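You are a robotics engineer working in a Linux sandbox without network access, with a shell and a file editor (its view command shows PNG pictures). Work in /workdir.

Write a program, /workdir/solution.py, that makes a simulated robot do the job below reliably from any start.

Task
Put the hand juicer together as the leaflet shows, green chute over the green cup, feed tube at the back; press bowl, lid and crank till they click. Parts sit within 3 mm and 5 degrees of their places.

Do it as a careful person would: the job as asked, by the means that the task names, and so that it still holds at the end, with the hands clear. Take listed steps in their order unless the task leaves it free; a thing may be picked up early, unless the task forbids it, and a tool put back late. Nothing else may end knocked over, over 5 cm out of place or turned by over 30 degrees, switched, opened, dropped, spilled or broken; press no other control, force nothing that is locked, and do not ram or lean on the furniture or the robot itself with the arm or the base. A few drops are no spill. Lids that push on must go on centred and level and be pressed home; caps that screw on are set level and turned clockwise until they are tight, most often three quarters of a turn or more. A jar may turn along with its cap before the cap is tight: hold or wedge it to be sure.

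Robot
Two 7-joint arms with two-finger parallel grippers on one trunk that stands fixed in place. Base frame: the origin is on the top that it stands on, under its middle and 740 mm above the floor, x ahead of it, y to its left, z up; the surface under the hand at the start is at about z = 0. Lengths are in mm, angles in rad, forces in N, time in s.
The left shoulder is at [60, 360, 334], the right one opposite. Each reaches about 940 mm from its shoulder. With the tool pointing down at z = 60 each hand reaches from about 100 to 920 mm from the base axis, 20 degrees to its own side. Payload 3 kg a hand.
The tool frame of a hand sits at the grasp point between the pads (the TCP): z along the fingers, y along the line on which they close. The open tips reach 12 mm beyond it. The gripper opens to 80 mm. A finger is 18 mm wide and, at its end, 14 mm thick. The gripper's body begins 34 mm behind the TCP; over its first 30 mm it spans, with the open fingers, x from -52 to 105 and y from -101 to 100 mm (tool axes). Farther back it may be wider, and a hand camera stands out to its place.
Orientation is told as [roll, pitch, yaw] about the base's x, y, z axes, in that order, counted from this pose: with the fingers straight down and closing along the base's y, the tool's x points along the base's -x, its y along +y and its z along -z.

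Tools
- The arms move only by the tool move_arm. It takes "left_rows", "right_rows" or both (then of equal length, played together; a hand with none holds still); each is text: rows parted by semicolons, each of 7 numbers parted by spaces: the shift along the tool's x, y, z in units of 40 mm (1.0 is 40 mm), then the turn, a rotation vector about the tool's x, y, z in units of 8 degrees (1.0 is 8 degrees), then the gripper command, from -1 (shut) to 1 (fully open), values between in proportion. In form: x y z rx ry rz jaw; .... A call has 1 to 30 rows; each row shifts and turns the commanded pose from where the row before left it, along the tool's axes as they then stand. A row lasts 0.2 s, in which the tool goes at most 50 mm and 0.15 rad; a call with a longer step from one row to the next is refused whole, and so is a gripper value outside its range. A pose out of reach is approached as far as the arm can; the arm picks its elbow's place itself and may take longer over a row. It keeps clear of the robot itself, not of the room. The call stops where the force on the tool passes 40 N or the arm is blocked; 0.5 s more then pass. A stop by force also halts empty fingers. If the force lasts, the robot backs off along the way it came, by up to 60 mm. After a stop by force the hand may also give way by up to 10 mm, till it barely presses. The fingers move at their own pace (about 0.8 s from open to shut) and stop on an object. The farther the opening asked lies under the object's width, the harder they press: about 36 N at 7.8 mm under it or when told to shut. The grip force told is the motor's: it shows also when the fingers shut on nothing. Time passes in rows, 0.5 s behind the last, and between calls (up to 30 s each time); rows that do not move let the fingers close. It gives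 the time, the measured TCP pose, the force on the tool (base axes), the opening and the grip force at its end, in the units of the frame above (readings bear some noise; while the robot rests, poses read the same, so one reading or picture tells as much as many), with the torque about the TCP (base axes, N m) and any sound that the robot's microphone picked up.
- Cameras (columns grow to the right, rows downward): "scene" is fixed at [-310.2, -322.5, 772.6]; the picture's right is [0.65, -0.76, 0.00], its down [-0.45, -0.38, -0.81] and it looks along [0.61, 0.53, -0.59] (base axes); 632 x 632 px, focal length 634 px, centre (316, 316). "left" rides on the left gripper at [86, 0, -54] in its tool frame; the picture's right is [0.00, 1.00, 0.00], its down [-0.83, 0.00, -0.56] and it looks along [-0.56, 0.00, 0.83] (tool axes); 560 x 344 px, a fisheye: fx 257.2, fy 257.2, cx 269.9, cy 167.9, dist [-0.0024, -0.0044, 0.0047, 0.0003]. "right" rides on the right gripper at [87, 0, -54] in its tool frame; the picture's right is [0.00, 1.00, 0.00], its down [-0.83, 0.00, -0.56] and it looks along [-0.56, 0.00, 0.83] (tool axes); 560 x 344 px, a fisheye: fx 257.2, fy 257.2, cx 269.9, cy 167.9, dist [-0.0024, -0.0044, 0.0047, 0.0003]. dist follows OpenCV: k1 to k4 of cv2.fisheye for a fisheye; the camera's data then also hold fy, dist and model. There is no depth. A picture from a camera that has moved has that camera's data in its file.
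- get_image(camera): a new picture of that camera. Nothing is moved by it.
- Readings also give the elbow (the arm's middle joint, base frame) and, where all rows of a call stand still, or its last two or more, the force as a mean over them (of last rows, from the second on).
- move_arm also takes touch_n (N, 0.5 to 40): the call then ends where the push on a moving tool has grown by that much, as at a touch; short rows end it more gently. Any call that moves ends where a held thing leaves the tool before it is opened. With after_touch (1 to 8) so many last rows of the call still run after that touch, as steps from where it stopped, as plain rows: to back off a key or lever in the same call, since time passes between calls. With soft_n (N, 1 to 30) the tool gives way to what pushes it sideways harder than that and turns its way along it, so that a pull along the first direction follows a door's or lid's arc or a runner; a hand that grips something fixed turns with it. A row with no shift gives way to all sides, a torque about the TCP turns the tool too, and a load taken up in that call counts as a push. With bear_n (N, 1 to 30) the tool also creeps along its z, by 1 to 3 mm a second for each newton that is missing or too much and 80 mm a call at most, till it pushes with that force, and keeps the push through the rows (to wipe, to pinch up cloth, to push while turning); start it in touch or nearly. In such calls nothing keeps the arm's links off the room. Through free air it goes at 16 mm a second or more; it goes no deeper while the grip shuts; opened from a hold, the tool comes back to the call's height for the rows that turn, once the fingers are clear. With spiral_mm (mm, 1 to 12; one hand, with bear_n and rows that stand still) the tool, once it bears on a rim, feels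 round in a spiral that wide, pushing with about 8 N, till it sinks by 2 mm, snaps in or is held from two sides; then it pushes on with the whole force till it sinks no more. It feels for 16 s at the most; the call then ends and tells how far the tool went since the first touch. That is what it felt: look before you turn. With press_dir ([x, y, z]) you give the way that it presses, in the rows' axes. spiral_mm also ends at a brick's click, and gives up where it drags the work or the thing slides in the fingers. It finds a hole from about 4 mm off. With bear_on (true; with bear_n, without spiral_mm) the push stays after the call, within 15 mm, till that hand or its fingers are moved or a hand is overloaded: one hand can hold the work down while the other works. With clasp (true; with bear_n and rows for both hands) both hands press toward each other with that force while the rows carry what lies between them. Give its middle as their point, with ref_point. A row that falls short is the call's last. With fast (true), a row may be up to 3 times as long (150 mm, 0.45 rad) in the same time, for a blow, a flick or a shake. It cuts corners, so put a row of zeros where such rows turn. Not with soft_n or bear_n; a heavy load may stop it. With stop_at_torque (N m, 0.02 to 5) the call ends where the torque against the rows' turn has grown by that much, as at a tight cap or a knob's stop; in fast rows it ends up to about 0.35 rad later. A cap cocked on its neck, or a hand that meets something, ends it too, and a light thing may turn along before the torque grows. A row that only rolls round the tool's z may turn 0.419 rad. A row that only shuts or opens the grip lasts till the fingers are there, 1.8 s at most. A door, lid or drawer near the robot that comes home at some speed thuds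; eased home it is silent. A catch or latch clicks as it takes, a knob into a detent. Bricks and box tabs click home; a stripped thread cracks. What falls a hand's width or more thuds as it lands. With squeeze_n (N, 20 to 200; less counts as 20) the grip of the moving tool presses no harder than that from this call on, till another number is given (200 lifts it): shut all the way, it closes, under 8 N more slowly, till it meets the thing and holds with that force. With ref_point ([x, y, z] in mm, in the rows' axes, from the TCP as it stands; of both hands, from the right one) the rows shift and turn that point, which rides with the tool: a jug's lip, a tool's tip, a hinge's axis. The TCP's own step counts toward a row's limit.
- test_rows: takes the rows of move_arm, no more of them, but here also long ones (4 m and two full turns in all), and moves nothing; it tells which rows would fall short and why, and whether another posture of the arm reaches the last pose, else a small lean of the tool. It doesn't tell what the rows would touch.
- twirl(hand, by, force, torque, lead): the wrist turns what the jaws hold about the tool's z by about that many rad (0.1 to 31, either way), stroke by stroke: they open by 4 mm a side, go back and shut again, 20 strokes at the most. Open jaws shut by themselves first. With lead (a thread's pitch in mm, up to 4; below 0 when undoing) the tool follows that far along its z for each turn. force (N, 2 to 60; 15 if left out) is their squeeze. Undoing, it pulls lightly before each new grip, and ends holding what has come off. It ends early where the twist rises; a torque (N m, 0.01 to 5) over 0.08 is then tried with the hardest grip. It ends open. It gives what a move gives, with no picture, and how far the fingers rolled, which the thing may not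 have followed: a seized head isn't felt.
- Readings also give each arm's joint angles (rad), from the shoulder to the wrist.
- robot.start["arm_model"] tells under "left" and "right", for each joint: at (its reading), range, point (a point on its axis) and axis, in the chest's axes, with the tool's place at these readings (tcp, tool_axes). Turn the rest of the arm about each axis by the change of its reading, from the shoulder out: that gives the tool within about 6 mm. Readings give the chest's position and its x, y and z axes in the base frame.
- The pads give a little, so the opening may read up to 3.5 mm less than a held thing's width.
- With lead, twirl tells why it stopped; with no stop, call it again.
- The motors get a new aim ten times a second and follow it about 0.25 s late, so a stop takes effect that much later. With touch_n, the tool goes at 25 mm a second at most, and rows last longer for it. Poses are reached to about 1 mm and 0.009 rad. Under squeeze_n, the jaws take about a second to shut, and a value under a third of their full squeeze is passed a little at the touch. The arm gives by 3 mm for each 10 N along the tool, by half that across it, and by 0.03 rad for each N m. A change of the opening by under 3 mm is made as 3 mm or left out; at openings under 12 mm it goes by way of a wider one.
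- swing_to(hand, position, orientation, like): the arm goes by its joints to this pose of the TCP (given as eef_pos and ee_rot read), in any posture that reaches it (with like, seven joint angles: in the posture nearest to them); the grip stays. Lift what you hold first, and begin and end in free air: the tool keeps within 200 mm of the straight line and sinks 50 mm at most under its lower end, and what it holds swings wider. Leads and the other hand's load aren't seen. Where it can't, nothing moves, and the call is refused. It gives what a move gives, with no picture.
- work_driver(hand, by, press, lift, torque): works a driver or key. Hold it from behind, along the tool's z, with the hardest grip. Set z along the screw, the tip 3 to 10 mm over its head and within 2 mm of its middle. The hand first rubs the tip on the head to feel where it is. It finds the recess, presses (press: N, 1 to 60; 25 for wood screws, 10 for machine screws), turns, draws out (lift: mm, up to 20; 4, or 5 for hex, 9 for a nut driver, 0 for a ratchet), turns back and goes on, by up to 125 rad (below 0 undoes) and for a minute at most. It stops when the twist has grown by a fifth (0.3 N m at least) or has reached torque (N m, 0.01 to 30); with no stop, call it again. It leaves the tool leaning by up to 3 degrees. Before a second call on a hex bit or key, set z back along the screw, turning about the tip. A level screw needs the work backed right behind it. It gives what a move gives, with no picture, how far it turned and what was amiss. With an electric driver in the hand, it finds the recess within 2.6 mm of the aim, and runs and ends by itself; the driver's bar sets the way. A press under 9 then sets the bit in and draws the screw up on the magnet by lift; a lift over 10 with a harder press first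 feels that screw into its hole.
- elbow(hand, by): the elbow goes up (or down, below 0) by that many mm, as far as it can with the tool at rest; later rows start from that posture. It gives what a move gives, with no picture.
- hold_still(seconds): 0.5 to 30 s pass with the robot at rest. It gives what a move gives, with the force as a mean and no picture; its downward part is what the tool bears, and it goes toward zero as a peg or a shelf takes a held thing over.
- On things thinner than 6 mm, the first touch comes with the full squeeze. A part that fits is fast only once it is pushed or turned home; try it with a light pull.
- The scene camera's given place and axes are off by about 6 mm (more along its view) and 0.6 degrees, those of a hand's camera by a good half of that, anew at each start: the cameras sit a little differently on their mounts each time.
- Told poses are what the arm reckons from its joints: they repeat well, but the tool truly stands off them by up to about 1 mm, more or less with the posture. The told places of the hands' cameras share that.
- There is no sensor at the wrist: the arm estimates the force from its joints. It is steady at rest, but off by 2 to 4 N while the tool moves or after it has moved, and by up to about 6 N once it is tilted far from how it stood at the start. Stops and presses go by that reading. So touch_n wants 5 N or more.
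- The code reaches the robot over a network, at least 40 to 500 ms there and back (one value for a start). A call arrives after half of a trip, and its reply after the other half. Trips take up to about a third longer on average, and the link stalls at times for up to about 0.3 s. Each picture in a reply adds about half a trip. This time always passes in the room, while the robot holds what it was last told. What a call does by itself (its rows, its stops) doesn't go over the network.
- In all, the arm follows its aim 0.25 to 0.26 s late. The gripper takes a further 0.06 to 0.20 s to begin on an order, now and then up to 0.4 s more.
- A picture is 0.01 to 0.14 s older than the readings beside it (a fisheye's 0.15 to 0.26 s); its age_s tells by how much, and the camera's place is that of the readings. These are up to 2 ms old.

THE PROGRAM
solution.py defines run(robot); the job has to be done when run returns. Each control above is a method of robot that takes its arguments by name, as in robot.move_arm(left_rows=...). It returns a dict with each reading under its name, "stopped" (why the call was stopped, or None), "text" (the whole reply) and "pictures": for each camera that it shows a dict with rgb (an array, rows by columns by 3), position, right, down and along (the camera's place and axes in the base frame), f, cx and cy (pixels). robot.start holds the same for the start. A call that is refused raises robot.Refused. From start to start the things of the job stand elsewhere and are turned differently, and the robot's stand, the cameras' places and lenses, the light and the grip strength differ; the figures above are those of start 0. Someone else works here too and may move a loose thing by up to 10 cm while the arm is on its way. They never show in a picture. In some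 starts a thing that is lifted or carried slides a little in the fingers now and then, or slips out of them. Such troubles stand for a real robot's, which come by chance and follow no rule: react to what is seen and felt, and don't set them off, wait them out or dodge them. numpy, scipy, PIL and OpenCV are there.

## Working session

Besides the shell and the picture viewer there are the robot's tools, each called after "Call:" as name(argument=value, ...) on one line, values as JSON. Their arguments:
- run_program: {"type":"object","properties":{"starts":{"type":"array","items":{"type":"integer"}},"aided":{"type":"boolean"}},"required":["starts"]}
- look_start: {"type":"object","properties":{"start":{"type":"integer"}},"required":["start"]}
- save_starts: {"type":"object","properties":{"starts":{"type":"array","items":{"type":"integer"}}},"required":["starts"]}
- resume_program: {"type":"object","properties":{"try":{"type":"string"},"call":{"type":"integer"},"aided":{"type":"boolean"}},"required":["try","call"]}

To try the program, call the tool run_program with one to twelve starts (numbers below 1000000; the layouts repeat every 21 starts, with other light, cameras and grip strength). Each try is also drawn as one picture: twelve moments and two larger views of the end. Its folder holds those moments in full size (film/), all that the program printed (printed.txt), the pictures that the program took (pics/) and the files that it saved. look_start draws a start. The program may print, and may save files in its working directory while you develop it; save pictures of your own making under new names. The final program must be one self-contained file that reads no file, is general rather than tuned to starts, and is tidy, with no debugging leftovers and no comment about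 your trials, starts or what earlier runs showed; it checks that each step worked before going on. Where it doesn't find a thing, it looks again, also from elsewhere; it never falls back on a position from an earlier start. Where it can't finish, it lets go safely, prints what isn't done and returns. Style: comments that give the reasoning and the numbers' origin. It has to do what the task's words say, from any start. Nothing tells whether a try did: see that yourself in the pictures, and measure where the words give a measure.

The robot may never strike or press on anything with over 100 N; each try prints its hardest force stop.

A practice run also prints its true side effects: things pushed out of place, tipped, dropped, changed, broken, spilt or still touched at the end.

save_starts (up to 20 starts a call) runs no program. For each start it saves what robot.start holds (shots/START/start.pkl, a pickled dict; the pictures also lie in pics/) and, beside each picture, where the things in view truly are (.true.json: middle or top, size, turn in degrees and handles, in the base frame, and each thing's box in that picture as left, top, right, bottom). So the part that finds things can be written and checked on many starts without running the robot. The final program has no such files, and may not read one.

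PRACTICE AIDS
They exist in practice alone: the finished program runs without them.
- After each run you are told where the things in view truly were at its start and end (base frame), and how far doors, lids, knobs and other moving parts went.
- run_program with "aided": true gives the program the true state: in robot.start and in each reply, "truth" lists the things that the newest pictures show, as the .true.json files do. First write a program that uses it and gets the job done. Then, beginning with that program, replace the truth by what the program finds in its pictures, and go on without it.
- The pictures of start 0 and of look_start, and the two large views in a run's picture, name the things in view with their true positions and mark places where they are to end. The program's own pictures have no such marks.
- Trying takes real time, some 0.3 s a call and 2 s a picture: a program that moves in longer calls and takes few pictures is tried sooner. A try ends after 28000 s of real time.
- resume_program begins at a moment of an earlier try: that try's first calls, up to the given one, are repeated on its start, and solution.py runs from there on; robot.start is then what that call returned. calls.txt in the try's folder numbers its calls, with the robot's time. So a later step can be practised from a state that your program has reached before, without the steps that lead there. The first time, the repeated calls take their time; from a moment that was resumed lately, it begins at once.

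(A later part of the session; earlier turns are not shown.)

```bash
cd /workdir && cat src/a_head.py src/f_arm.py
```

```text
"""Puts the hand juicer together in the leaflet's order.

Every part is a small model of tubes and boxes. The models' edges are fitted to the hand cameras'
pictures, which gives the parts' poses on the table, in the fingers and on the juicer, and corrects
the cameras' mounts. Each part is then taken with a grasp that is clear of its surroundings at both
ends, lowered by feel, and checked in a picture before the next one is fetched.

Lengths are in mm, angles in rad, forces in N. A pose is a 4 x 4 matrix.
"""
import collections
import contextlib
import copy
import itertools
from functools import cache, cached_property

import cv2
import numpy as np
from scipy import ndimage
from scipy.spatial import ConvexHull, KDTree
from scipy.spatial.transform import Rotation

UP = np.array([0.0, 0.0, 1.0])
HANDS = ("left", "right")


# ---------------------------------------------------------------------------------------------
# Poses

def pose(place=(0, 0, 0), turn=(0, 0, 0)):
    """A pose from a place and a rotation vector."""
    result = np.eye(4)
    result[:3, :3] = cv2.Rodrigues(np.array(turn, float))[0]
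    result[:3, 3] = place
    return result


def yawed(angle, place=(0, 0, 0)):
    return pose(place, (0, 0, angle))


def poses(places, turns):
    """The same for many places and rotation vectors."""
    result = np.tile(np.eye(4), (len(turns), 1, 1))
    result[:, :3, :3] = Rotation.from_rotvec(turns).as_matrix()
    result[:, :3, 3] = places
    return result


def about(point, turns):
    """Many turns about a point."""
    return poses(point, turns) @ pose(-np.asarray(point))


def inverse(frame):
    return np.linalg.inv(frame)


def apply(frame, points):
    """Points given in a frame (or in each of many frames), told in that frame's parent."""
    turned = np.asarray(points, float) @ np.swapaxes(frame[..., :3, :3], -1, -2)
    return turned + (frame[:3, 3] if frame.ndim == 2 else frame[..., None, :3, 3])


def shifted(frame, by):
    """The same pose moved along the base's axes."""
    result = frame.copy()
    result[..., :3, 3] += by
    return result


def drawn_back(tool, by):
    """A tool pose moved back along its own fingers."""
    return tool @ pose(-by * UP)


def rotvec(frame):
    return Rotation.from_matrix(frame[..., :3, :3]).as_rotvec()


def yaw_of(frame):
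    return np.arctan2(frame[1, 0] - frame[0, 1], frame[0, 0] + frame[1, 1])


def tilt_of(frame):
    return np.arccos(np.clip(frame[..., 2, 2], -1, 1))


def wrap(angle):
    return (angle + np.pi) % (2 * np.pi) - np.pi


def length(vectors):
    return np.sqrt(np.einsum("...i,...i", vectors, vectors))


def unit(vectors):
    return vectors / (length(vectors)[..., None] + 1e-9)


def heading(angle):
    return np.stack([np.cos(angle), np.sin(angle), np.zeros_like(angle, float)], -1)


def spread(low, high, step):
    """Evenly spaced values from low to high, no farther apart than step."""
    return np.linspace(low, high, int(np.ceil(abs(high - low) / step)) + 1)


def lattice(*axes):
    return np.stack(np.meshgrid(*axes, indexing="ij"), -1).reshape(-1, len(axes))


# The tool with its fingers straight down, closing along the base's y.
FINGERS_DOWN = pose(turn=(0, np.pi, 0))


def tool_at(place, yaw, pitch=0.0):
    """A tool pose. Its camera is behind it, seen along yaw, and a positive pitch lifts the camera."""
    return yawed(yaw, place) @ pose(turn=(0, pitch, 0)) @ FINGERS_DOWN


# ---------------------------------------------------------------------------------------------
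# Arms

# move_arm's units, and steps a little under its limits of 50 mm and 0.15 rad a row.
ROW_MM, ROW_RAD = 40.0, np.radians(8)
STEP_MM, STEP_RAD = 45.0, 0.14
FULLY_OPEN = 80.0
# The gripper's body and the last joint, in the tool's frame. Their points lie too close for the auger's pin to pass.
BODY_SOLIDS = [*BODY_BOXES, Tube("hand", 48, -290, -105)]
BODY = np.float32(Shape(*BODY_SOLIDS).cloud(11))
# The forearm, in a frame at the wrist with x toward the elbow. Along z, the wrist's axis, it
# stands far out toward the robot's middle.
FOREARM = np.float32(Shape(Tube("hand", 53, -56, 130), Box("hand", (0, 150), (-45, 45), (45, 125)),
                           Tube("hand", 60, 110, 250, frame=pose(turn=(0, np.pi / 2, 0)))).cloud(13))


class Kinematics:
    """An arm's joints, to tell comfortable tool poses from strained ones for many poses at once."""

    # Elbow up, forearm sloping down, fingers straight down.
    PLAIN = np.array([0, 0.2, 0, 2.2, 0, 1.15, 0])

    def __init__(self, model, chest):
        self.at, self.axes = np.array(model["at"]), unit(np.array(model["axis"]))
        self.points = apply(chest, model["point"])
        self.low, self.high = np.array(model["range"]).T
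        self.tool = chest @ pose(model["tcp"], Rotation.from_matrix(np.transpose(model["tool_axes"])).as_rotvec())
        self.shoulder = self.points[0]

    def chain(self, angles):
        """For each set of joint angles: the tool's pose, and a point and the direction of each axis."""
        frames = np.tile(np.eye(4), (len(angles), 1, 1))
        points, axes = [], []
        for point, axis, turns in zip(self.points, self.axes, (angles - self.at).T):
            points.append(frames[:, :3, :3] @ point + frames[:, :3, 3])
            axes.append(frames[:, :3, :3] @ axis)
            frames = frames @ about(point, turns[:, None] * axis)
        return frames @ self.tool, np.stack(points, 1), np.stack(axes, 1)

    def hull(self, angles):
        """For each set of joint angles: points on the arm from the fingers' roots to near the elbow."""
        tools, points, axes = self.chain(angles)
        # The left arm is the right one's mirror image.
        mirror = np.sign(self.shoulder[1])
        x, z = mirror * axes[:, 4], -mirror * axes[:, 5]
        forearms = FOREARM @ np.float32(np.stack([x, np.cross(z, x), z], 1)) + np.float32(points[:, None, 5])
        return np.hstack([np.float32(apply(tools, BODY)), forearms])

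    def bearing(self, tools):
        return np.arctan2(tools[..., 1, 3] - self.shoulder[1], tools[..., 0, 3] - self.shoulder[0])

    def solve(self, tools):
        """Joint angles for the poses, with the elbow as upright as may be, and how strained each
        posture is (infinite where there is none)."""
        angles = np.tile(self.PLAIN, (len(tools), 1))
        up_first, up_last = np.sign(self.chain(angles[:1])[2][0, [0, 6], 2])
        angles[:, 0] = up_first * self.bearing(tools)
        roll = up_last * (np.arctan2(-tools[:, 0, 1], tools[:, 1, 1]) - self.bearing(tools))
        middle = (self.low[6] + self.high[6]) / 2
        angles[:, 6] = middle + wrap(roll - middle)
        for _ in range(20):
            now, points, axes = self.chain(angles)
            # 300 mm weigh as much as a rad.
            jacobian = np.concatenate([np.cross(axes, now[:, None, :3, 3] - points) / 300, axes], 2)
            error = np.hstack([(tools - now)[:, :3, 3] / 300, rotvec(tools @ inverse(now))])
            beyond = angles - np.clip(angles, self.low + 0.1, self.high - 0.1)
            springs = 0.3 * (beyond != 0) + 2e-4 * (np.arange(7) == 2)
            slack = np.where(beyond != 0, beyond, angles)
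            normal = jacobian @ jacobian.transpose(0, 2, 1) + (springs + 2e-3)[..., None] * np.eye(7)
            step = np.linalg.solve(normal, jacobian @ error[..., None] - (springs * slack)[..., None])[..., 0]
            angles += step / np.maximum(1, np.abs(step).max(1, keepdims=True) / 0.4)
        margins = np.hstack([angles - self.low, self.high - angles])
        strain = 4 * np.exp(-margins / 0.12).sum(1) + angles[:, 2] ** 2 + 0.15 * angles[:, 4] ** 2
        return angles, np.where((length(error) < 0.004) & (margins.min(1) > 0.07), strain, np.inf)

    def between(self, start, goal):
        """Joint angles that lead evenly from one pose to another: round the arm's own foot, and the
        way round that the wrist can take."""
        first, last = self.solve(np.array([start, goal]))[0]
        return np.linspace(first, last, int(np.abs(last - first).max() / 0.045) + 2)

    def stages(self, start, goal, count):
        """The two poses and some on the way between them, at most count steps of 0.045 rad apart."""
        angles = self.between(start, goal)
        return np.array([start, *self.chain(angles[spread(0, len(angles) - 1, count).astype(int)])[0][1:-1], goal])


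def rows_between(start, way, step_mm, step_rad):
    """The shifts and turns, in the tool's axes, that lead from a pose straight through the given ones."""
    rows = []
    for goal in way:
        shift, turn = goal[:3, 3] - start[:3, 3], rotvec(inverse(start) @ goal)
        count = int(max(1, np.ceil(length(shift) / step_mm), np.ceil(length(turn) / step_rad)))
        for done in range(count):
            axes = (start @ pose(turn=turn * done / count))[:3, :3]
            rows.append([*(shift @ axes / count / ROW_MM), *(turn / count / ROW_RAD)])
        start = goal
    return rows


class Arm:
    def __init__(self, robot, side, readings):
        """readings is the dict of the latest readings, which both arms keep up to date."""
        self.robot, self.side, self.readings = robot, side, readings
        chest = pose(readings["chest position"], Rotation.from_matrix(np.transpose(readings["chest axes"])).as_rotvec())
        self.kinematics = Kinematics(readings["arm_model"][side], chest)
        self.mount = Mount()
        # Rows count from the commanded pose, which the robot doesn't tell: it is kept track of here.
        self.aim = self.tool
        self.opening = FULLY_OPEN
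        self.clicked = False
        # Poses at which something went wrong, so that they and their like are shunned.
        self.snags = []

    def read(self, name):
        return np.array(self.readings[f"{self.side}_{name}"])

    @property
    def tool(self):
        return pose(self.read("eef_pos"), Rotation.from_euler("xyz", self.read("ee_rot")).as_rotvec()) @ FINGERS_DOWN

    @property
    def width(self):
        return float(self.read("width"))

    def text(self, rows):
        jaw = self.opening / FULLY_OPEN * 2 - 1
        return {f"{self.side}_rows": ";".join(" ".join(f"{value:.5f}" for value in [*row, jaw]) for row in rows)}

    def note(self, reply):
        """Takes in a reply. Returns whether the call ran to its end."""
        self.readings.update(reply)
        self.clicked |= any(word in reply.get("heard", "") for word in ("snap", "click"))
        if reply["stopped"] or any("out of reach" in key for key in reply):
            # The robot then takes the place where it is for the commanded one.
            self.aim = self.tool
            return False
        return True

    def play(self, rows, **options):
        """Runs rows in as many calls as it takes. Returns whether all of them ran to their end."""
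        return all(self.note(self.robot.move_arm(**self.text(rows[first:first + 30]), **options))
                   for first in range(0, len(rows), 30))

    def arrived(self, goal):
        gap = inverse(goal) @ self.tool
        # In free air a gap means that the count has gone astray; under a load it is the arm's give.
        astray = (length(gap[:3, 3]) > 2.5 or length(rotvec(gap)) > 0.015) and length(self.read("ft_force")) < 9
        self.aim = self.tool if astray else goal
        return length(gap[:3, 3]) < 6

    def move(self, *way, step=STEP_MM, **options):
        """Goes straight from pose to pose. Returns whether it got to the last one."""
        return self.play(rows_between(self.aim, way, step, STEP_RAD), **options) and self.arrived(way[-1])

    def swing(self, goal):
        """Goes to a pose by the joints, and so ends in the posture that the plans reckon with: on long
        ways by rows the elbow wanders off sideways. Returns whether it got there."""
        turn = Rotation.from_matrix((goal @ inverse(FINGERS_DOWN))[:3, :3]).as_euler("xyz")
        try:
            reply = self.robot.swing_to(hand=self.side, position=goal[:3, 3].tolist(), orientation=turn.tolist(),
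                                        like=self.kinematics.solve(goal[None])[0][0].tolist())
        except self.robot.Refused:
            return self.move(*self.kinematics.stages(self.aim, goal, 3)[1:])
        return self.note(reply) and self.arrived(goal)

    def grip(self, opening, **options):
        self.opening = opening
        self.play([[0] * 6], **options)

    def reaches(self, way):
        """Asks the robot whether it can follow the poses; it also knows about its mast and other arm."""
        try:
            reply = self.robot.test_rows(**self.text(rows_between(self.aim, way, np.inf, np.inf)))
        except self.robot.Refused:
            return False
        return not any("fall short" in key for key in reply)

    def look(self):
        # A picture is up to 0.26 s old, so the arm has to have been at rest for that long.
        self.play([[0] * 6])
        view = View(self.robot.get_image(camera=self.side)["pictures"][self.side], self.mount, self.width)
        self.mount.learn(self.tool, view.told)
        # The joints' friction holds the tool some 0.7 mm off its aim; from here on rows make up for that.
        self.aim = view.tool
        return view

    def station(self, bearing, radius, height, pitch=0.0):
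        """A tool pose told from the arm's foot, with the hand's camera looking outward."""
        return tool_at(self.kinematics.shoulder * (1, 1, 0) + radius * heading(bearing) + height * UP, bearing, pitch)
```

Call:
run_program(starts=[223,227,228,229,230,231,232,233], aided=true)

```text
start 223: the program ran to its end; ended at 1025 s after 662 calls; force stops 0; side effects: none; picture: runs/047_start223/film.png
truly, at the start (base frame, mm): juicer stand middle [236.0, 132.0, 58.0], turned 6.0 degrees; clear juice cup middle [330.0, -162.0, 26.0], turned -108.0 degrees; green pulp cup middle [499.0, -175.0, 26.0], turned -169.0 degrees; pip sieve middle [160.0, -121.0, 9.0], turned -89.0 degrees; orange sealing ring middle [483.0, 141.0, 20.0], turned -90.0 degrees; green wiper cage middle [210.0, 292.0, 26.0], turned -10.0 degrees; steel strainer middle [397.0, -18.0, 31.0], turned 0.0 degrees; brown auger middle [223.0, 18.0, 48.0], turned 2.0 degrees; white thrust washer middle [483.0, 66.0, 20.0], turned -90.0 degrees; juicing bowl middle [488.0, 283.0, 23.0], turned -86.0 degrees; juicer lid middle [342.0, 316.0, 26.0], turned -63.0 degrees; crank middle [524.0, -2.0, 17.0], turned 96.0 degrees; large white ring middle [458.0, -278.0, 20.0], turned -90.0 degrees; large white ring middle [458.0, -342.0, 20.0], turned -90.0 degrees; small white ring middle [393.0, -278.0, 20.0], turned -90.0 degrees; small white ring middle [393.0, -342.0, 20.0], turned -90.0 degrees
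truly, at the end (base frame, mm): juicer stand middle [236.0, 132.0, 58.0], turned 6.0 degrees; clear juice cup middle [151.0, 122.0, 38.0], turned -177.0 degrees; green pulp cup middle [322.0, 141.0, 38.0], turned -103.0 degrees; pip sieve middle [151.0, 122.0, 63.0], turned -113.0 degrees; green wiper cage middle [236.0, 132.0, 116.0], turned 71.0 degrees; steel strainer middle [236.0, 132.0, 121.0], turned 5.0 degrees; brown auger middle [237.0, 132.0, 146.0], turned 96.0 degrees; green pusher middle [234.0, 159.0, 176.0], turned 167.0 degrees; juicing bowl middle [238.0, 132.0, 109.0], turned 6.0 degrees; juicer lid middle [236.0, 132.0, 152.0], turned 6.0 degrees; crank middle [277.0, 136.0, 204.0], turned 5.0 degrees; large white ring middle [458.0, -342.0, 20.0], turned -90.0 degrees; leaflet middle [642.0, -550.0, 133.0], turned -90.0 degrees; small white ring middle [393.0, -342.0, 20.0], turned -90.0 degrees
Trying again, as the pusher doesn't seem to sit in its place.
Trying again, as the crank lies otherwise than it seemed.
Trying again, as the crank lies otherwise than it seemed.

start 227: the program ran to its end; ended at 879 s after 698 calls; force stops 1, the hardest at 40 N; side effects: none; picture: runs/047_start227/film.png
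truly, at the start (base frame, mm): juicer stand middle [347.0, 112.0, 58.0], turned -95.0 degrees; clear juice cup middle [360.0, -80.0, 26.0], turned -150.0 degrees; green pulp cup middle [189.0, -140.0, 26.0], turned 8.0 degrees; pip sieve middle [183.0, -53.0, 9.0], turned 71.0 degrees; orange sealing ring middle [478.0, 115.0, 20.0], turned -90.0 degrees; green wiper cage middle [207.0, 322.0, 26.0], turned -128.0 degrees; steel strainer middle [212.0, 139.0, 31.0], turned 169.0 degrees; brown auger middle [191.0, 52.0, 48.0], turned -148.0 degrees; white thrust washer middle [478.0, 40.0, 20.0], turned -90.0 degrees; green pusher middle [544.0, -195.0, 16.0], turned -68.0 degrees; juicing bowl middle [605.0, 359.0, 23.0], turned -7.0 degrees; juicer lid middle [348.0, 341.0, 26.0], turned -78.0 degrees; crank middle [376.0, -189.0, 9.0], turned 34.0 degrees; leaflet middle [642.0, 79.0, 133.0], turned -90.0 degrees; large white ring middle [458.0, -278.0, 20.0], turned -90.0 degrees; large white ring middle [458.0, -342.0, 20.0], turned -90.0 degrees
truly, at the end (base frame, mm): juicer stand middle [347.0, 112.0, 58.0], turned -95.0 degrees; clear juice cup middle [354.0, 198.0, 38.0], turned -4.0 degrees; green pulp cup middle [339.0, 27.0, 38.0], turned 18.0 degrees; pip sieve middle [354.0, 198.0, 63.0], turned 51.0 degrees; green wiper cage middle [347.0, 113.0, 116.0], turned -53.0 degrees; steel strainer middle [347.0, 113.0, 121.0], turned -143.0 degrees; brown auger middle [347.0, 112.0, 146.0], turned -138.0 degrees; green pusher middle [374.0, 110.0, 176.0], turned -8.0 degrees; juicing bowl middle [347.0, 110.0, 109.0], turned -95.0 degrees; juicer lid middle [347.0, 112.0, 152.0], turned -94.0 degrees; crank middle [343.0, 71.0, 204.0], turned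 -95.0 degrees; leaflet middle [642.0, -550.0, 133.0], turned -90.0 degrees; large white ring middle [458.0, -342.0, 20.0], turned -90.0 degrees; small white ring middle [393.0, -342.0, 20.0], turned -90.0 degrees
Trying again, as the bowl lies otherwise than it seemed.
Trying again, as the hand didn't get down to the cage.
Trying again, as the strainer has slipped out.

start 228: the program ran to its end; ended at 903 s after 567 calls; force stops 0; side effects: none; picture: runs/047_start228/film.png
truly, at the start (base frame, mm): juicer stand middle [336.0, 68.0, 58.0], turned -89.0 degrees; clear juice cup middle [243.0, -129.0, 26.0], turned -56.0 degrees; green pulp cup middle [356.0, -200.0, 26.0], turned -93.0 degrees; pip sieve middle [391.0, -118.0, 9.0], turned 16.0 degrees; orange sealing ring middle [478.0, 115.0, 20.0], turned -90.0 degrees; green wiper cage middle [182.0, 287.0, 26.0], turned 68.0 degrees; steel strainer middle [139.0, 159.0, 31.0], turned 147.0 degrees; brown auger middle [216.0, -37.0, 48.0], turned 128.0 degrees; white thrust washer middle [478.0, 40.0, 20.0], turned -90.0 degrees; green pusher middle [456.0, -207.0, 16.0], turned -77.0 degrees; juicing bowl middle [464.0, 247.0, 23.0], turned -87.0 degrees; juicer lid middle [342.0, 283.0, 26.0], turned 115.0 degrees; crank middle [478.0, -43.0, 25.0], turned -13.0 degrees; leaflet middle [637.0, 58.0, 133.0], turned -90.0 degrees; leaflet middle [642.0, -550.0, 133.0], turned -90.0 degrees; blue draining board middle [478.0, 0.0, 14.0], turned -90.0 degrees
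truly, at the end (base frame, mm): juicer stand middle [336.0, 68.0, 58.0], turned -89.0 degrees; clear juice cup middle [334.0, 154.0, 38.0], turned -25.0 degrees; green pulp cup middle [338.0, -17.0, 38.0], turned -65.0 degrees; pip sieve middle [335.0, 154.0, 63.0], turned -28.0 degrees; green wiper cage middle [335.0, 69.0, 116.0], turned 133.0 degrees; steel strainer middle [336.0, 68.0, 121.0], turned -122.0 degrees; brown auger middle [336.0, 68.0, 146.0], turned 174.0 degrees; white thrust washer middle [336.0, 68.0, 150.0], turned -176.0 degrees; green pusher middle [362.0, 68.0, 176.0], turned -166.0 degrees; juicing bowl middle [336.0, 66.0, 109.0], turned -89.0 degrees; juicer lid middle [336.0, 68.0, 152.0], turned -89.0 degrees; crank middle [338.0, 27.0, 204.0], turned -86.0 degrees; leaflet middle [642.0, -550.0, 133.0], turned -90.0 degrees; large white ring middle [458.0, -342.0, 20.0], turned -90.0 degrees; small white ring middle [393.0, -342.0, 20.0], turned -90.0 degrees

start 229: the program ran to its end; ended at 750 s after 568 calls; force stops 0; side effects: none; picture: runs/047_start229/film.png
truly, at the start (base frame, mm): juicer stand middle [358.0, 202.0, 58.0], turned -90.0 degrees; clear juice cup middle [382.0, -11.0, 26.0], turned -83.0 degrees; green pulp cup middle [368.0, -202.0, 26.0], turned -90.0 degrees; pip sieve middle [214.0, 17.0, 9.0], turned -3.0 degrees; orange sealing ring middle [470.0, 133.0, 20.0], turned -88.0 degrees; green wiper cage middle [176.0, 131.0, 26.0], turned -9.0 degrees; steel strainer middle [285.0, 412.0, 31.0], turned 128.0 degrees; brown auger middle [321.0, -133.0, 48.0], turned 25.0 degrees; white thrust washer middle [472.0, 58.0, 20.0], turned -88.0 degrees; green pusher middle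 [274.0, -61.0, 16.0], turned 59.0 degrees; juicing bowl middle [478.0, 298.0, 23.0], turned -90.0 degrees; juicer lid middle [219.0, 296.0, 26.0], turned -12.0 degrees; crank middle [157.0, -106.0, 9.0], turned 144.0 degrees; swan-neck spout middle [426.0, 588.0, 79.0], turned -90.0 degrees; leaflet middle [641.0, 107.0, 133.0], turned -93.0 degrees; black cartridge middle [441.0, 510.0, 44.0], turned -90.0 degrees
truly, at the end (base frame, mm): juicer stand middle [358.0, 202.0, 58.0], turned -90.0 degrees; clear juice cup middle [358.0, 287.0, 38.0], turned 62.0 degrees; green pulp cup middle [357.0, 114.0, 38.0], turned 150.0 degrees; pip sieve middle [358.0, 287.0, 63.0], turned -17.0 degrees; green wiper cage middle [358.0, 201.0, 116.0], turned -24.0 degrees; steel strainer middle [358.0, 201.0, 121.0], turned 72.0 degrees; green pusher middle [386.0, 201.0, 176.0], turned -16.0 degrees; juicing bowl middle [358.0, 200.0, 109.0], turned -90.0 degrees; juicer lid middle [358.0, 202.0, 152.0], turned -91.0 degrees; crank middle [357.0, 160.0, 204.0], turned -91.0 degrees; leaflet middle [642.0, -550.0, 133.0], turned -90.0 degrees; large white ring middle [458.0, -342.0, 20.0], turned -90.0 degrees; small white ring middle [393.0, -342.0, 20.0], turned -90.0 degrees
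Trying again, as the lid doesn't seem to sit in its place.

start 230: the program ran to its end; ended at 587 s after 513 calls; force stops 0; side effects: none; picture: runs/047_start230/film.png
truly, at the start (base frame, mm): juicer stand middle [298.0, 135.0, 58.0], turned -6.0 degrees; clear juice cup middle [364.0, -85.0, 26.0], turned 86.0 degrees; green pulp cup middle [345.0, -183.0, 26.0], turned -91.0 degrees; pip sieve middle [161.0, -146.0, 9.0], turned -39.0 degrees; orange sealing ring middle [490.0, 143.0, 20.0], turned -93.0 degrees; green wiper cage middle [247.0, 276.0, 26.0], turned -99.0 degrees; steel strainer middle [311.0, 7.0, 31.0], turned -129.0 degrees; brown auger middle [288.0, -87.0, 48.0], turned 131.0 degrees; white thrust washer middle [486.0, 68.0, 20.0], turned -93.0 degrees; green pusher middle [548.0, -187.0, 16.0], turned 68.0 degrees; juicing bowl middle [478.0, 298.0, 23.0], turned -90.0 degrees; juicer lid middle [367.0, 275.0, 26.0], turned 74.0 degrees; crank middle [164.0, 4.0, 9.0], turned -171.0 degrees; leaflet middle [643.0, 128.0, 133.0], turned -89.0 degrees; large white ring middle [458.0, -278.0, 20.0], turned -90.0 degrees; small white ring middle [393.0, -278.0, 20.0], turned -90.0 degrees
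truly, at the end (base frame, mm): juicer stand middle [298.0, 135.0, 58.0], turned -6.0 degrees; clear juice cup middle [212.0, 143.0, 38.0], turned 65.0 degrees; green pulp cup middle [383.0, 127.0, 38.0], turned -82.0 degrees; pip sieve middle [212.0, 143.0, 63.0], turned -75.0 degrees; orange sealing ring middle [298.0, 135.0, 84.0], turned 6.0 degrees; green wiper cage middle [298.0, 134.0, 116.0], turned -75.0 degrees; steel strainer middle [298.0, 135.0, 121.0], turned -135.0 degrees; green pusher middle [301.0, 162.0, 176.0], turned 77.0 degrees; juicing bowl middle [300.0, 135.0, 109.0], turned -6.0 degrees; juicer lid middle [298.0, 135.0, 152.0], turned -6.0 degrees; crank middle [339.0, 130.0, 204.0], turned -6.0 degrees; leaflet middle [642.0, -550.0, 133.0], turned -90.0 degrees; large white ring middle [458.0, -342.0, 20.0], turned -90.0 degrees; small white ring middle [393.0, -342.0, 20.0], turned -90.0 degrees

start 231: the program ran to its end; ended at 607 s after 515 calls; force stops 0; side effects: none; picture: runs/047_start231/film.png
truly, at the start (base frame, mm): juicer stand middle [348.0, 175.0, 58.0], turned -90.0 degrees; clear juice cup middle [305.0, -2.0, 26.0], turned -87.0 degrees; green pulp cup middle [560.0, -84.0, 26.0], turned -16.0 degrees; pip sieve middle [117.0, 126.0, 9.0], turned 28.0 degrees; orange sealing ring middle [478.0, 215.0, 20.0], turned -90.0 degrees; green wiper cage middle [215.0, 345.0, 26.0], turned 159.0 degrees; steel strainer middle [148.0, 245.0, 31.0], turned 5.0 degrees; brown auger middle [205.0, 27.0, 48.0], turned 101.0 degrees; white thrust washer middle [478.0, 140.0, 20.0], turned -90.0 degrees; green pusher middle [361.0, -93.0, 16.0], turned -68.0 degrees; juicing bowl middle [523.0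, 485.0, 23.0], turned -97.0 degrees; juicer lid middle [375.0, 440.0, 26.0], turned -115.0 degrees; crank middle [431.0, 99.0, 14.0], turned -70.0 degrees; leaflet middle [642.0, 175.0, 133.0], turned -90.0 degrees; swan-neck spout middle [426.0, 688.0, 79.0], turned -90.0 degrees; black cartridge middle [441.0, 610.0, 44.0], turned -90.0 degrees
truly, at the end (base frame, mm): juicer stand middle [346.0, 214.0, 58.0], turned -110.0 degrees; clear juice cup middle [376.0, 295.0, 38.0], turned 14.0 degrees; green pulp cup middle [317.0, 132.0, 38.0], turned -36.0 degrees; pip sieve middle [376.0, 295.0, 63.0], turned 68.0 degrees; orange sealing ring middle [346.0, 214.0, 84.0], turned -125.0 degrees; green wiper cage middle [232.0, 392.0, 26.0], turned 151.0 degrees; steel strainer middle [148.0, 245.0, 31.0], turned 5.0 degrees; brown auger middle [205.0, 27.0, 48.0], turned 101.0 degrees; white thrust washer middle [478.0, 140.0, 20.0], turned -90.0 degrees; green pusher middle [361.0, -93.0, 16.0], turned -68.0 degrees; juicing bowl middle [346.0, 212.0, 109.0], turned -110.0 degrees; juicer lid middle [375.0, 440.0, 26.0], turned -115.0 degrees; crank middle [207.0, -73.0, 9.0], turned -89.0 degrees; green cartridge middle [241.0, 610.0, 44.0], turned -90.0 degrees; white cartridge middle [341.0, 610.0, 44.0], turned -90.0 degrees; blue inlet elbow middle [249.0, 688.0, 27.0], turned -90.0 degrees
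Trying again, as the right arm didn't get to [313. 225. 204.].
Trying again, as the cage has slipped out.
Trying again, as the right arm didn't get to [ 458. -400.  460.].
Trying again, as the right arm didn't get to [ 458. -400.  460.].
Trying again, as the right arm didn't get to [ 458. -400.  460.].
Trying again, as the right arm didn't get to [ 458. -400.  460.].
Trying again, as the right arm didn't get to [ 458. -400.  460.].
Trying again, as the right arm didn't get to [ 458. -400.  460.].
Trying again, as the right arm didn't get to [ 458. -400.  460.].
Trying again, as the right arm didn't get to [ 458. -400.  460.].
Trying again, as the right arm didn't get to [ 458. -400.  460.].
Trying again, as the right arm didn't get to [ 458. -400.  460.].
Trying again, as the right arm didn't get to [ 458. -400.  460.].
Trying again, as the right arm didn't get to [ 458. -400.  460.].
Trying again, as the right arm didn't get to [ 458. -400.  460.].
Trying again, as the right arm didn't get to [ 458. -400.  460.].
Stopped, as the cage has been tried too often. Not done: cage, strainer, auger, washer, lid, pusher, crank.

start 232: the program ran to its end; ended at 1102 s after 781 calls; force stops 0; side effects: none; picture: runs/047_start232/film.png
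truly, at the start (base frame, mm): juicer stand middle [273.0, 116.0, 58.0], turned 5.0 degrees; clear juice cup middle [297.0, -68.0, 26.0], turned -98.0 degrees; green pulp cup middle [307.0, -177.0, 26.0], turned -107.0 degrees; pip sieve middle [118.0, -138.0, 9.0], turned -170.0 degrees; orange sealing ring middle [486.0, 62.0, 20.0], turned -90.0 degrees; green wiper cage middle [234.0, 330.0, 26.0], turned -65.0 degrees; steel strainer middle [346.0, 284.0, 31.0], turned 84.0 degrees; brown auger middle [391.0, -4.0, 48.0], turned 61.0 degrees; white thrust washer middle [485.0, -13.0, 20.0], turned -90.0 degrees; green pusher middle [194.0, -90.0, 16.0], turned -31.0 degrees; juicing bowl middle [468.0, 252.0, 23.0], turned -90.0 degrees; juicer lid middle [56.0, 169.0, 26.0], turned 71.0 degrees; crank middle [181.0, 2.0, 9.0], turned -2.0 degrees; black cartridge middle [441.0, 510.0, 44.0], turned -90.0 degrees; swan-neck spout middle [426.0, 588.0, 79.0], turned -90.0 degrees; white cartridge middle [341.0, 510.0, 44.0], turned -90.0 degrees
truly, at the end (base frame, mm): juicer stand middle [273.0, 116.0, 58.0], turned 5.0 degrees; clear juice cup middle [187.0, 109.0, 38.0], turned -121.0 degrees; green pulp cup middle [359.0, 123.0, 38.0], turned 167.0 degrees; pip sieve middle [188.0, 108.0, 63.0], turned 137.0 degrees; green wiper cage middle [273.0, 116.0, 116.0], turned -69.0 degrees; steel strainer middle [274.0, 115.0, 121.0], turned 119.0 degrees; brown auger middle [274.0, 116.0, 146.0], turned 146.0 degrees; green pusher middle [271.0, 143.0, 176.0], turned -12.0 degrees; juicing bowl middle [275.0, 116.0, 109.0], turned 5.0 degrees; juicer lid middle [273.0, 116.0, 152.0], turned 6.0 degrees; crank middle [314.0, 118.0, 204.0], turned 4.0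 degrees; leaflet middle [642.0, -550.0, 133.0], turned -90.0 degrees; large white ring middle [458.0, -342.0, 20.0], turned -90.0 degrees; small white ring middle [393.0, -342.0, 20.0], turned -90.0 degrees
Trying again, as the green cup has slipped out.
Trying again, as the auger isn't where it was.
Trying again, as the green cup doesn't seem to sit in its place.
Trying again, as the cage has slipped out.

start 233: the program ran to its end; ended at 642 s after 531 calls; force stops 0; side effects: none; picture: runs/047_start233/film.png
truly, at the start (base frame, mm): juicer stand middle [348.0, 75.0, 58.0], turned -90.0 degrees; clear juice cup middle [265.0, -106.0, 26.0], turned 74.0 degrees; green pulp cup middle [368.0, -202.0, 26.0], turned -90.0 degrees; pip sieve middle [361.0, -115.0, 9.0], turned -72.0 degrees; orange sealing ring middle [485.0, 99.0, 20.0], turned -87.0 degrees; green wiper cage middle [128.0, 213.0, 26.0], turned 10.0 degrees; brown auger middle [285.0, -203.0, 48.0], turned -151.0 degrees; white thrust washer middle [488.0, 24.0, 20.0], turned -87.0 degrees; green pusher middle [466.0, -208.0, 16.0], turned -172.0 degrees; juicing bowl middle [513.0, 308.0, 23.0], turned -71.0 degrees; juicer lid middle [351.0, 315.0, 26.0], turned 78.0 degrees; crank middle [237.0, 82.0, 9.0], turned 89.0 degrees; leaflet middle [648.0, -32.0, 133.0], turned -89.0 degrees; large white ring middle [458.0, -278.0, 20.0], turned -90.0 degrees; large white ring middle [458.0, -342.0, 20.0], turned -90.0 degrees; blue draining board middle [490.0, -16.0, 14.0], turned -87.0 degrees
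truly, at the end (base frame, mm): juicer stand middle [348.0, 75.0, 58.0], turned -90.0 degrees; clear juice cup middle [348.0, 160.0, 38.0], turned 74.0 degrees; green pulp cup middle [348.0, -11.0, 38.0], turned 165.0 degrees; pip sieve middle [348.0, 160.0, 63.0], turned -118.0 degrees; orange sealing ring middle [348.0, 75.0, 84.0], turned 62.0 degrees; green wiper cage middle [348.0, 75.0, 116.0], turned -20.0 degrees; steel strainer middle [349.0, 75.0, 121.0], turned -133.0 degrees; green pusher middle [375.0, 75.0, 176.0], turned -37.0 degrees; juicing bowl middle [348.0, 73.0, 109.0], turned -90.0 degrees; juicer lid middle [348.0, 75.0, 152.0], turned -90.0 degrees; crank middle [347.0, 34.0, 204.0], turned -91.0 degrees; leaflet middle [642.0, -550.0, 133.0], turned -90.0 degrees; large white ring middle [458.0, -342.0, 20.0], turned -90.0 degrees; small white ring middle [393.0, -342.0, 20.0], turned -90.0 degrees
```

```bash
cd /workdir && python3 sm.py 47:231 | cut -c1-220 | tail -70
```

```text
047_start231: | clear#82 [stand to 347 214 0]R 0.0/0.0 [crank to 236 -33 7]L7 0.2/0.3 | clear c#139 R 0.0/0.0 MISS[-1.7, 1.1, 0.1] | green c#171 R 0.3/0.3 | sieve#198 R 0.3/0.3 | ring#228 R 0.3/0.3 | inspect#255 | bowl#2
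```

View /workdir/runs/047_start231/film.png

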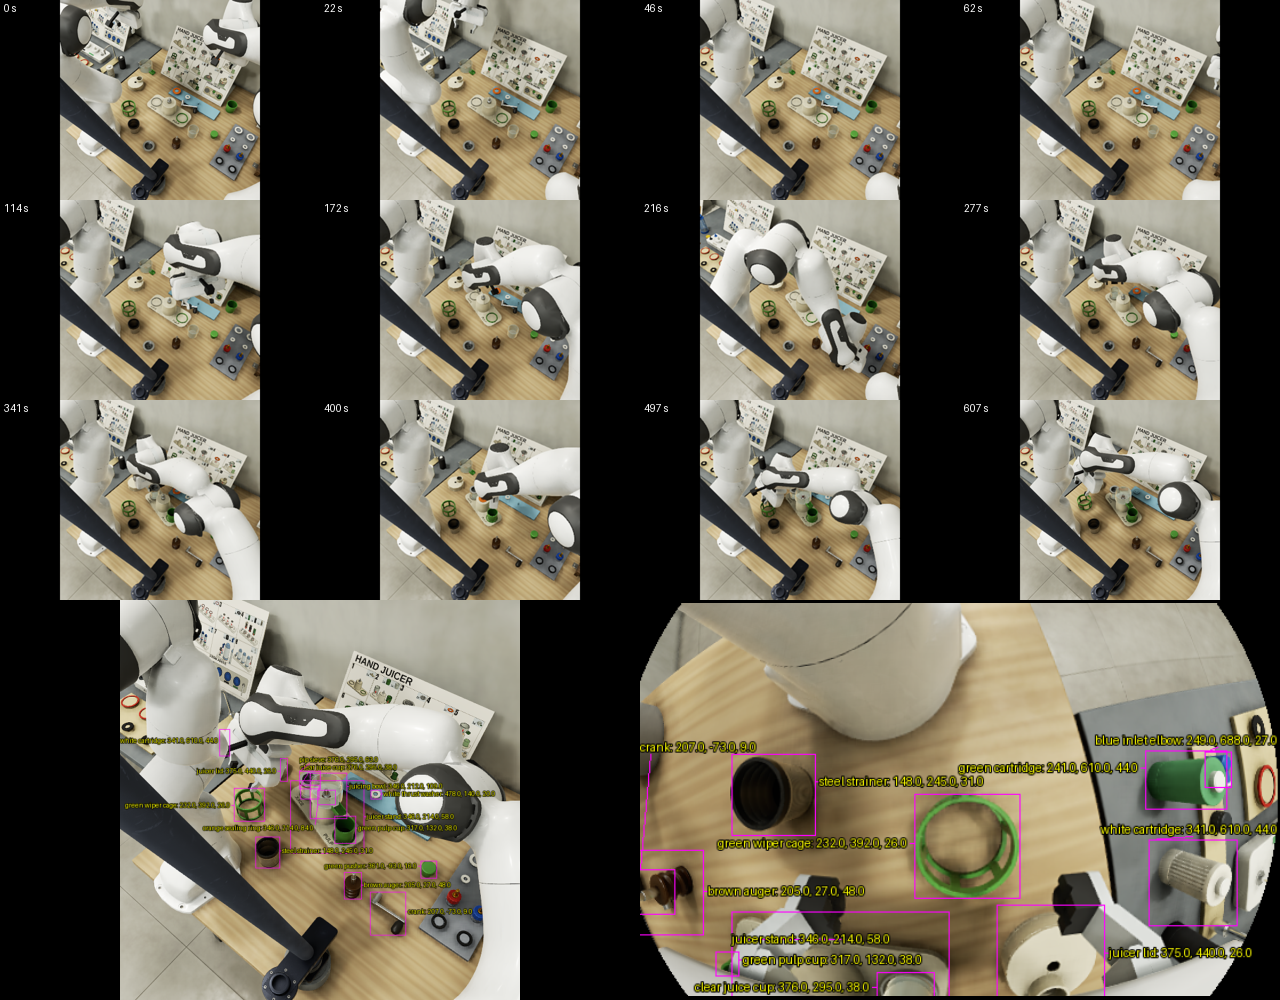

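```bash
cd /workdir && python3 sm.py 47:231 | cut -c200-1200; ls runs/047_start231; grep -n "== cage" runs/047_start231/log.txt | head -3; awk '/== cage/{f=1} f' runs/047_start231/log.txt | cut -c1-250 | head -70
```

```text
 inspect#255 | bowl#275 L 0.0/0.0 snap | cage#322 t t t R 0.6/0.6 {REFUSED #339 swing_to 223 379 147 } <#349 3.7   ['right hand out of reach,']> !!the right arm didn't get to [313. 225. 204.] t t R 0.6/0.6 {REFUSED #355 swing_to 223 380 165 } SLID[60](0.29>0.69 #1) | cage#365 t t t R 0.6/0.6 {REFUSED #375 swing_to 224 379 148 } <#385 0.0 stopped in row 3 (right hand): the held thing left the tool  ['right hand out of reach,']> !!the cage has slipped out <#388 19.0   ['right hand out of reach,']> t*8 <#397 80.1   ['right hand out of reach,']> !!the right arm didn't get to [ 458. -400.  460.] t*8 <#406 80.1   ['right hand out of reach,']> !!the right arm didn't get to [ 458. -400.  460.] t*8 <#415 80.1   ['right hand out of reach,']> !!the right arm didn't get to [ 458. -400.  460.] t*8 <#424 80.1   ['right hand out of reach,']> !!the right arm didn't get to [ 458. -400.  460.] t*8 <#433 80.1   ['right hand out of reach,']> !!the right arm didn't get to [ 458. -400.  460.] t*8 <#442 80.1 
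calls.txt
film
film.png
log.txt
pics
printed.txt
solution.py
state_bowl.pkl
state_cage.pkl
state_cage365.pkl
state_clear82.pkl
state_clear_cup.pkl
state_green_cup.pkl
state_inspect255.pkl
state_ring.pkl
state_sieve.pkl
v000.pkl
v001.pkl
v002.pkl
v003.pkl
v004.pkl
v005.pkl
v006.pkl
v007.pkl
v008.pkl
v009.pkl
v010.pkl
v011.pkl
v012.pkl
v013.pkl
v014.pkl
v015.pkl
v016.pkl
v017.pkl
v018.pkl
v019.pkl
v020.pkl
v021.pkl
v022.pkl
v023.pkl
v024.pkl
v025.pkl
v026.pkl
v027.pkl
v028.pkl
v029.pkl
v030.pkl
v031.pkl
v032.pkl
v033.pkl
v034.pkl
v035.pkl
v036.pkl
v037.pkl
v038.pkl
v039.pkl
v040.pkl
v041.pkl
v042.pkl
v043.pkl
v044.pkl
v045.pkl
v046.pkl
v047.pkl
v048.pkl
v049.pkl
v050.pkl
v051.pkl
v052.pkl
v053.pkl
v054.pkl
v055.pkl
v056.pkl
v057.pkl
v058.pkl
v059.pkl
v060.pkl
v061.pkl
v062.pkl
v063.pkl
162:== cage call 322 t470 real 1434
186:== cage call 365 t513 real 1476
== cage call 322 t470 real 1434
      #324 test: right hand would fall short: row 4, 5, 6, 7, 8, 9 (row 4: the arm would meet the other arm; short by 12.0 mm and 0.087 rad; another posture of the arm reaches the last pose)
      #325 test: right hand would fall short: row 4, 5, 6, 7, 8, 9 (row 4: the arm would meet the other arm; short by 12.0 mm and 0.087 rad; another posture of the arm reaches the last pose)
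      #327 test: right hand would fall short: row 11 (row 11: the arm would meet the robot's body; short by 7.0 mm and 0.0 rad; another posture of the arm reaches the last pose)
  plan cage right grip 0 cost 3.4 lean 0.55 0.55 to 347 214 90
      REFUSED #339 swing_to 223 379 147 it found no way there; nothing moved
    sight confirm cage [58] merit 0.54 score 0.69 at 215.1 345.1 -0.8 step 0.8 1.1 0.6 err 0.1 0.1 -0.8
      #344 t492 r {'touch_n': 6.0} pos 222.4 378.9 97.3 F 0.2 1.0 -2.5 w 19.0   []
    sight confirm cage [58, 59] merit 0.55 score 0.67 at 215.0 344.9 -0.2 step -0.0 -0.2 0.6 err 0.0 -0.1 -0.2
      #347 t496 r {'touch_n': 6.0} pos 223.4 380.0 58.2 F -0.6 1.0 -2.3 w 19.0   []
      #348 t497 r {'squeeze_n': 200} pos 223.3 380.0 58.1 F -0.6 1.1 -2.4 w 3.7   []
      #349 t499 r {} pos 223.3 379.1 167.8 F -0.5 -0.2 -3.1 w 3.7   ['right hand out of reach, approached as far as the arm can']
  !! the right arm didn't get to [313. 225. 204.]
      #351 test: right hand would fall short: row 1, 2, 3 (row 1: the arm would meet the other arm; short by 28.0 mm and 0.0 rad; another posture of the arm reaches the last pose)
      #352 test: right hand would fall short: row 1, 2, 3 (row 1: the arm would meet the other arm; short by 28.0 mm and 0.0 rad; another posture of the arm reaches the last pose)
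  plan cage right grip 0 cost 1.9 lean 0.55 0.55 to 215 345 -0
      REFUSED #355 swing_to 223 380 165 it found no way there; nothing moved
    fit in_hand [60] score 0.29 shown 0.69 step -0.4 0.0 -0.4 / -0.0 0.5 -0.0
    fit in_hand [60] score 0.69 shown 0.69 step -4.3 -0.0 0.0 / -2.6 0.7 -0.0
    held err -0.7 -0.6 -0.3 stand err 1.0 -0.2 -0.3 y0.1
    fit in_hand [61] score 0.73 shown 0.69 step -0.0 0.0 0.1 / -0.0 -0.1 -0.0
    fit in_hand [61] score 0.73 shown 0.69 step -0.0 0.0 0.1 / 0.0 -0.1 -0.0
    held err -0.1 0.3 0.3 stand err 1.0 -0.2 -0.3 y0.1
      #363 t510 r {'touch_n': 6.0} pos 227.2 378.0 58.0 F -0.4 -0.7 -0.4 w 3.7   []
== cage call 365 t513 real 1476
      #367 test: right hand would fall short: row 5 (row 5: the arm would meet the robot's body; short by 8.0 mm and 0.0 rad; another posture of the arm reaches the last pose)
      #370 test: right hand would fall short: row 11, 12, 13, 14, 15, 16 (row 11: the arm would meet the other arm; short by 17.0 mm and 0.332 rad; another posture of the arm reaches the last pose)
      #371 test: right hand would fall short: row 11, 12, 13, 14, 15, 16 (row 11: the arm would meet the other arm; short by 17.0 mm and 0.332 rad; no clear posture reaches the last pose from here; it does with the to
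  plan cage right grip 0 cost 3.4 lean 0.55 0.55 to 347 214 90
      REFUSED #375 swing_to 224 379 148 it found no way there; nothing moved
    sight confirm cage [62] merit 0.55 score 0.69 at 215.5 345.5 -0.3 step 0.4 0.8 0.1 err -0.5 0.5 -0.3
      #380 t525 r {'touch_n': 6.0} pos 223.6 380.0 97.4 F -0.4 -0.4 -2.6 w 19.7   []
    sight confirm cage [62, 63] merit 0.56 score 0.67 at 215.6 345.2 -0.1 step 0.2 -0.2 0.2 err -0.4 0.2 -0.1
      #383 t529 r {'touch_n': 6.0} pos 223.8 379.6 58.2 F 0.3 0.2 -2.8 w 19.7   []
      #384 t530 r {'squeeze_n': 200} pos 223.9 379.5 58.1 F 0.7 0.3 -2.7 w 3.6   []
      #385 t532 r {} pos 224.7 379.6 167.6 F -0.6 0.7 -3.0 w 0.0 stopped in row 3 (right hand): the held thing left the tool  ['right hand out of reach, approached as far as the arm can']
  !! the cage has slipped out
      #388 t535 r {} pos 224.7 379.6 167.4 F -1.0 0.6 -3.1 w 19.0   ['right hand out of reach, approached as far as the arm can']
      #389 test: right hand would fall short: row 1, 2 (row 1: the arm would meet the other arm; short by 21.0 mm and 0.0 rad; no clear posture reaches the last pose from here; it does with the tool turned by [0.175, 
      #390 test: right hand would fall short: row 1, 2, 3 (row 1: the arm would meet the other arm; short by 21.0 mm and 0.0 rad; no clear posture reaches the last pose from here; it does with the tool turned by [-0.0
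      #391 test: right hand would fall short: row 1, 2, 3 (row 1: the arm would meet the other arm; short by 21.0 mm and 0.0 rad; another posture of the arm reaches the last pose)
      #392 test: right hand would fall short: row 1, 2, 3, 4, 5, 6, 7, 8, 9, 10, 11 (row 1: the arm would meet the other arm; short by 22.0 mm and 0.0 rad; another posture of the arm reaches the last pose)
      #393 test: right hand would fall short: row 1, 2, 3, 4, 5, 6, 7, 8, 9 (row 1: the arm would meet the other arm; short by 21.0 mm and 0.0 rad; another posture of the arm reaches the last pose)
      #394 test: right hand would fall short: row 1, 2, 3, 4, 5, 6, 7 (row 1: the arm would meet the other arm; short by 21.0 mm and 0.0 rad; another posture of the arm reaches the last pose)
      #395 test: right hand would fall short: row 1, 2 (row 1: the arm would meet the other arm; short by 49.0 mm and 0.0 rad; another posture of the arm reaches the last pose)
      #396 test: right hand would fall short: row 1, 2, 3, 4, 5, 6, 7, 8 (row 1: the arm would meet the other arm; short by 21.0 mm and 0.0 rad; no clear posture reaches the last pose from here; it does with the tool 
      #397 t540 r {} pos 224.8 379.6 167.4 F -1.2 0.5 -3.1 w 80.1   ['right hand out of reach, approached as far as the arm can']
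  !! the right arm didn't get to [ 458. -400.  460.]
      #398 test: right hand would fall short: row 1, 2 (row 1: the arm would meet the other arm; short by 21.0 mm and 0.0 rad; no clear posture reaches the last pose from here; it does with the tool turned by [0.175, 
      #399 test: right hand would fall short: row 1, 2, 3 (row 1: the arm would meet the other arm; short by 21.0 mm and 0.0 rad; no clear posture reaches the last pose from here; it does with the tool turned by [-0.0
      #400 test: right hand would fall short: row 1, 2, 3 (row 1: the arm would meet the other arm; short by 21.0 mm and 0.0 rad; another posture of the arm reaches the last pose)
      #401 test: right hand would fall short: row 1, 2, 3, 4, 5, 6, 7, 8, 9, 10, 11 (row 1: the arm would meet the other arm; short by 22.0 mm and 0.0 rad; another posture of the arm reaches the last pose)
      #402 test: right hand would fall short: row 1, 2, 3, 4, 5, 6, 7, 8, 9 (row 1: the arm would meet the other arm; short by 21.0 mm and 0.0 rad; another posture of the arm reaches the last pose)
      #403 test: right hand would fall short: row 1, 2, 3, 4, 5, 6, 7 (row 1: the arm would meet the other arm; short by 21.0 mm and 0.0 rad; another posture of the arm reaches the last pose)
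      #404 test: right hand would fall short: row 1, 2 (row 1: the arm would meet the other arm; short by 49.0 mm and 0.0 rad; another posture of the arm reaches the last pose)
      #405 test: right hand would fall short: row 1, 2, 3, 4, 5, 6, 7, 8 (row 1: the arm would meet the other arm; short by 21.0 mm and 0.0 rad; no clear posture reaches the last pose from here; it does with the tool 
      #406 t545 r {} pos 224.8 379.6 167.4 F -1.0 0.5 -3.0 w 80.1   ['right hand out of reach, approached as far as the arm can']
  !! the right arm didn't get to [ 458. -400.  460.]
      #407 test: right hand would fall short: row 1, 2 (row 1: the arm would meet the other arm; short by 21.0 mm and 0.0 rad; no clear posture reaches the last pose from here; it does with the tool turned by [0.175, 
      #408 test: right hand would fall short: row 1, 2, 3 (row 1: the arm would meet the other arm; short by 21.0 mm and 0.0 rad; no clear posture reaches the last pose from here; it does with the tool turned by [-0.0
      #409 test: right hand would fall short: row 1, 2, 3 (row 1: the arm would meet the other arm; short by 21.0 mm and 0.0 rad; another posture of the arm reaches the last pose)
      #410 test: right hand would fall short: row 1, 2, 3, 4, 5, 6, 7, 8, 9, 10, 11 (row 1: the arm would meet the other arm; short by 22.0 mm and 0.0 rad; another posture of the arm reaches the last pose)
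      #411 test: right hand would fall short: row 1, 2, 3, 4, 5, 6, 7, 8, 9 (row 1: the arm would meet the other arm; short by 21.0 mm and 0.0 rad; another posture of the arm reaches the last pose)
      #412 test: right hand would fall short: row 1, 2, 3, 4, 5, 6, 7 (row 1: the arm would meet the other arm; short by 21.0 mm and 0.0 rad; another posture of the arm reaches the last pose)
      #413 test: right hand would fall short: row 1, 2 (row 1: the arm would meet the other arm; short by 49.0 mm and 0.0 rad; another posture of the arm reaches the last pose)
      #414 test: right hand would fall short: row 1, 2, 3, 4, 5, 6, 7, 8 (row 1: the arm would meet the other arm; short by 21.0 mm and 0.0 rad; no clear posture reaches the last pose from here; it does with the tool 
      #415 t551 r {} pos 224.8 379.6 167.4 F -0.9 0.8 -3.2 w 80.1   ['right hand out of reach, approached as far as the arm can']
  !! the right arm didn't get to [ 458. -400.  460.]
      #416 test: right hand would fall short: row 1, 2 (row 1: the arm would meet the other arm; short by 21.0 mm and 0.0 rad; no clear posture reaches the last pose from here; it does with the tool turned by [0.175, 
      #417 test: right hand would fall short: row 1, 2, 3 (row 1: the arm would meet the other arm; short by 21.0 mm and 0.0 rad; no clear posture reaches the last pose from here; it does with the tool turned by [-0.0
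```

```bash
cd /workdir && wc -l runs/047_start231/calls.txt; sed -n 300,375p runs/047_start231/calls.txt | cut -c1-260
```

```text
512 runs/047_start231/calls.txt
300 439.2 s move_arm
301 441.6 s move_arm
302 442.8 s move_arm
303 443.9 s move_arm
304 445.0 s move_arm
305 445.9 s move_arm
306 446.2 s get_image
307 447.7 s move_arm
308 450.0 s swing_to
309 453.0 s swing_to
310 455.3 s swing_to
311 456.9 s move_arm
312 457.2 s test_rows
313 457.6 s test_rows
314 459.4 s move_arm
315 461.3 s swing_to
316 463.5 s swing_to
317 464.4 s move_arm
318 465.3 s move_arm
319 465.5 s get_image
320 466.8 s move_arm
321 468.6 s move_arm
322 469.5 s move_arm
323 471.0 s test_rows
324 471.3 s test_rows
325 471.6 s test_rows
326 471.9 s test_rows
327 472.3 s test_rows
328 472.6 s test_rows
329 472.9 s test_rows
330 473.3 s test_rows
331 474.9 s move_arm
332 476.2 s swing_to
333 477.6 s swing_to
334 478.9 s swing_to
335 480.3 s swing_to
336 481.5 s swing_to
337 482.9 s swing_to
338 484.2 s swing_to
339 486.9 s move_arm
340 487.8 s move_arm
341 488.7 s move_arm
342 488.9 s get_image
343 492.1 s move_arm
344 493.0 s move_arm
345 493.2 s get_image
346 496.0 s move_arm
347 497.3 s move_arm
348 498.9 s move_arm
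349 499.8 s move_arm
350 500.9 s test_rows
351 501.3 s test_rows
352 501.6 s test_rows
353 502.6 s move_arm
354 503.8 s move_arm
355 504.7 s move_arm
356 504.9 s get_image
357 506.4 s move_arm
358 507.3 s move_arm
359 507.5 s get_image
360 508.6 s move_arm
361 510.3 s move_arm
362 511.6 s move_arm
363 512.7 s move_arm
364 514.6 s test_rows
365 515.0 s test_rows
366 515.3 s test_rows
367 516.0 s test_rows
368 516.5 s test_rows
369 516.9 s test_rows
370 517.2 s test_rows
371 517.6 s test_rows
372 518.6 s move_arm
373 519.8 s move_arm
374 520.7 s move_arm
375 521.6 s move_arm
```

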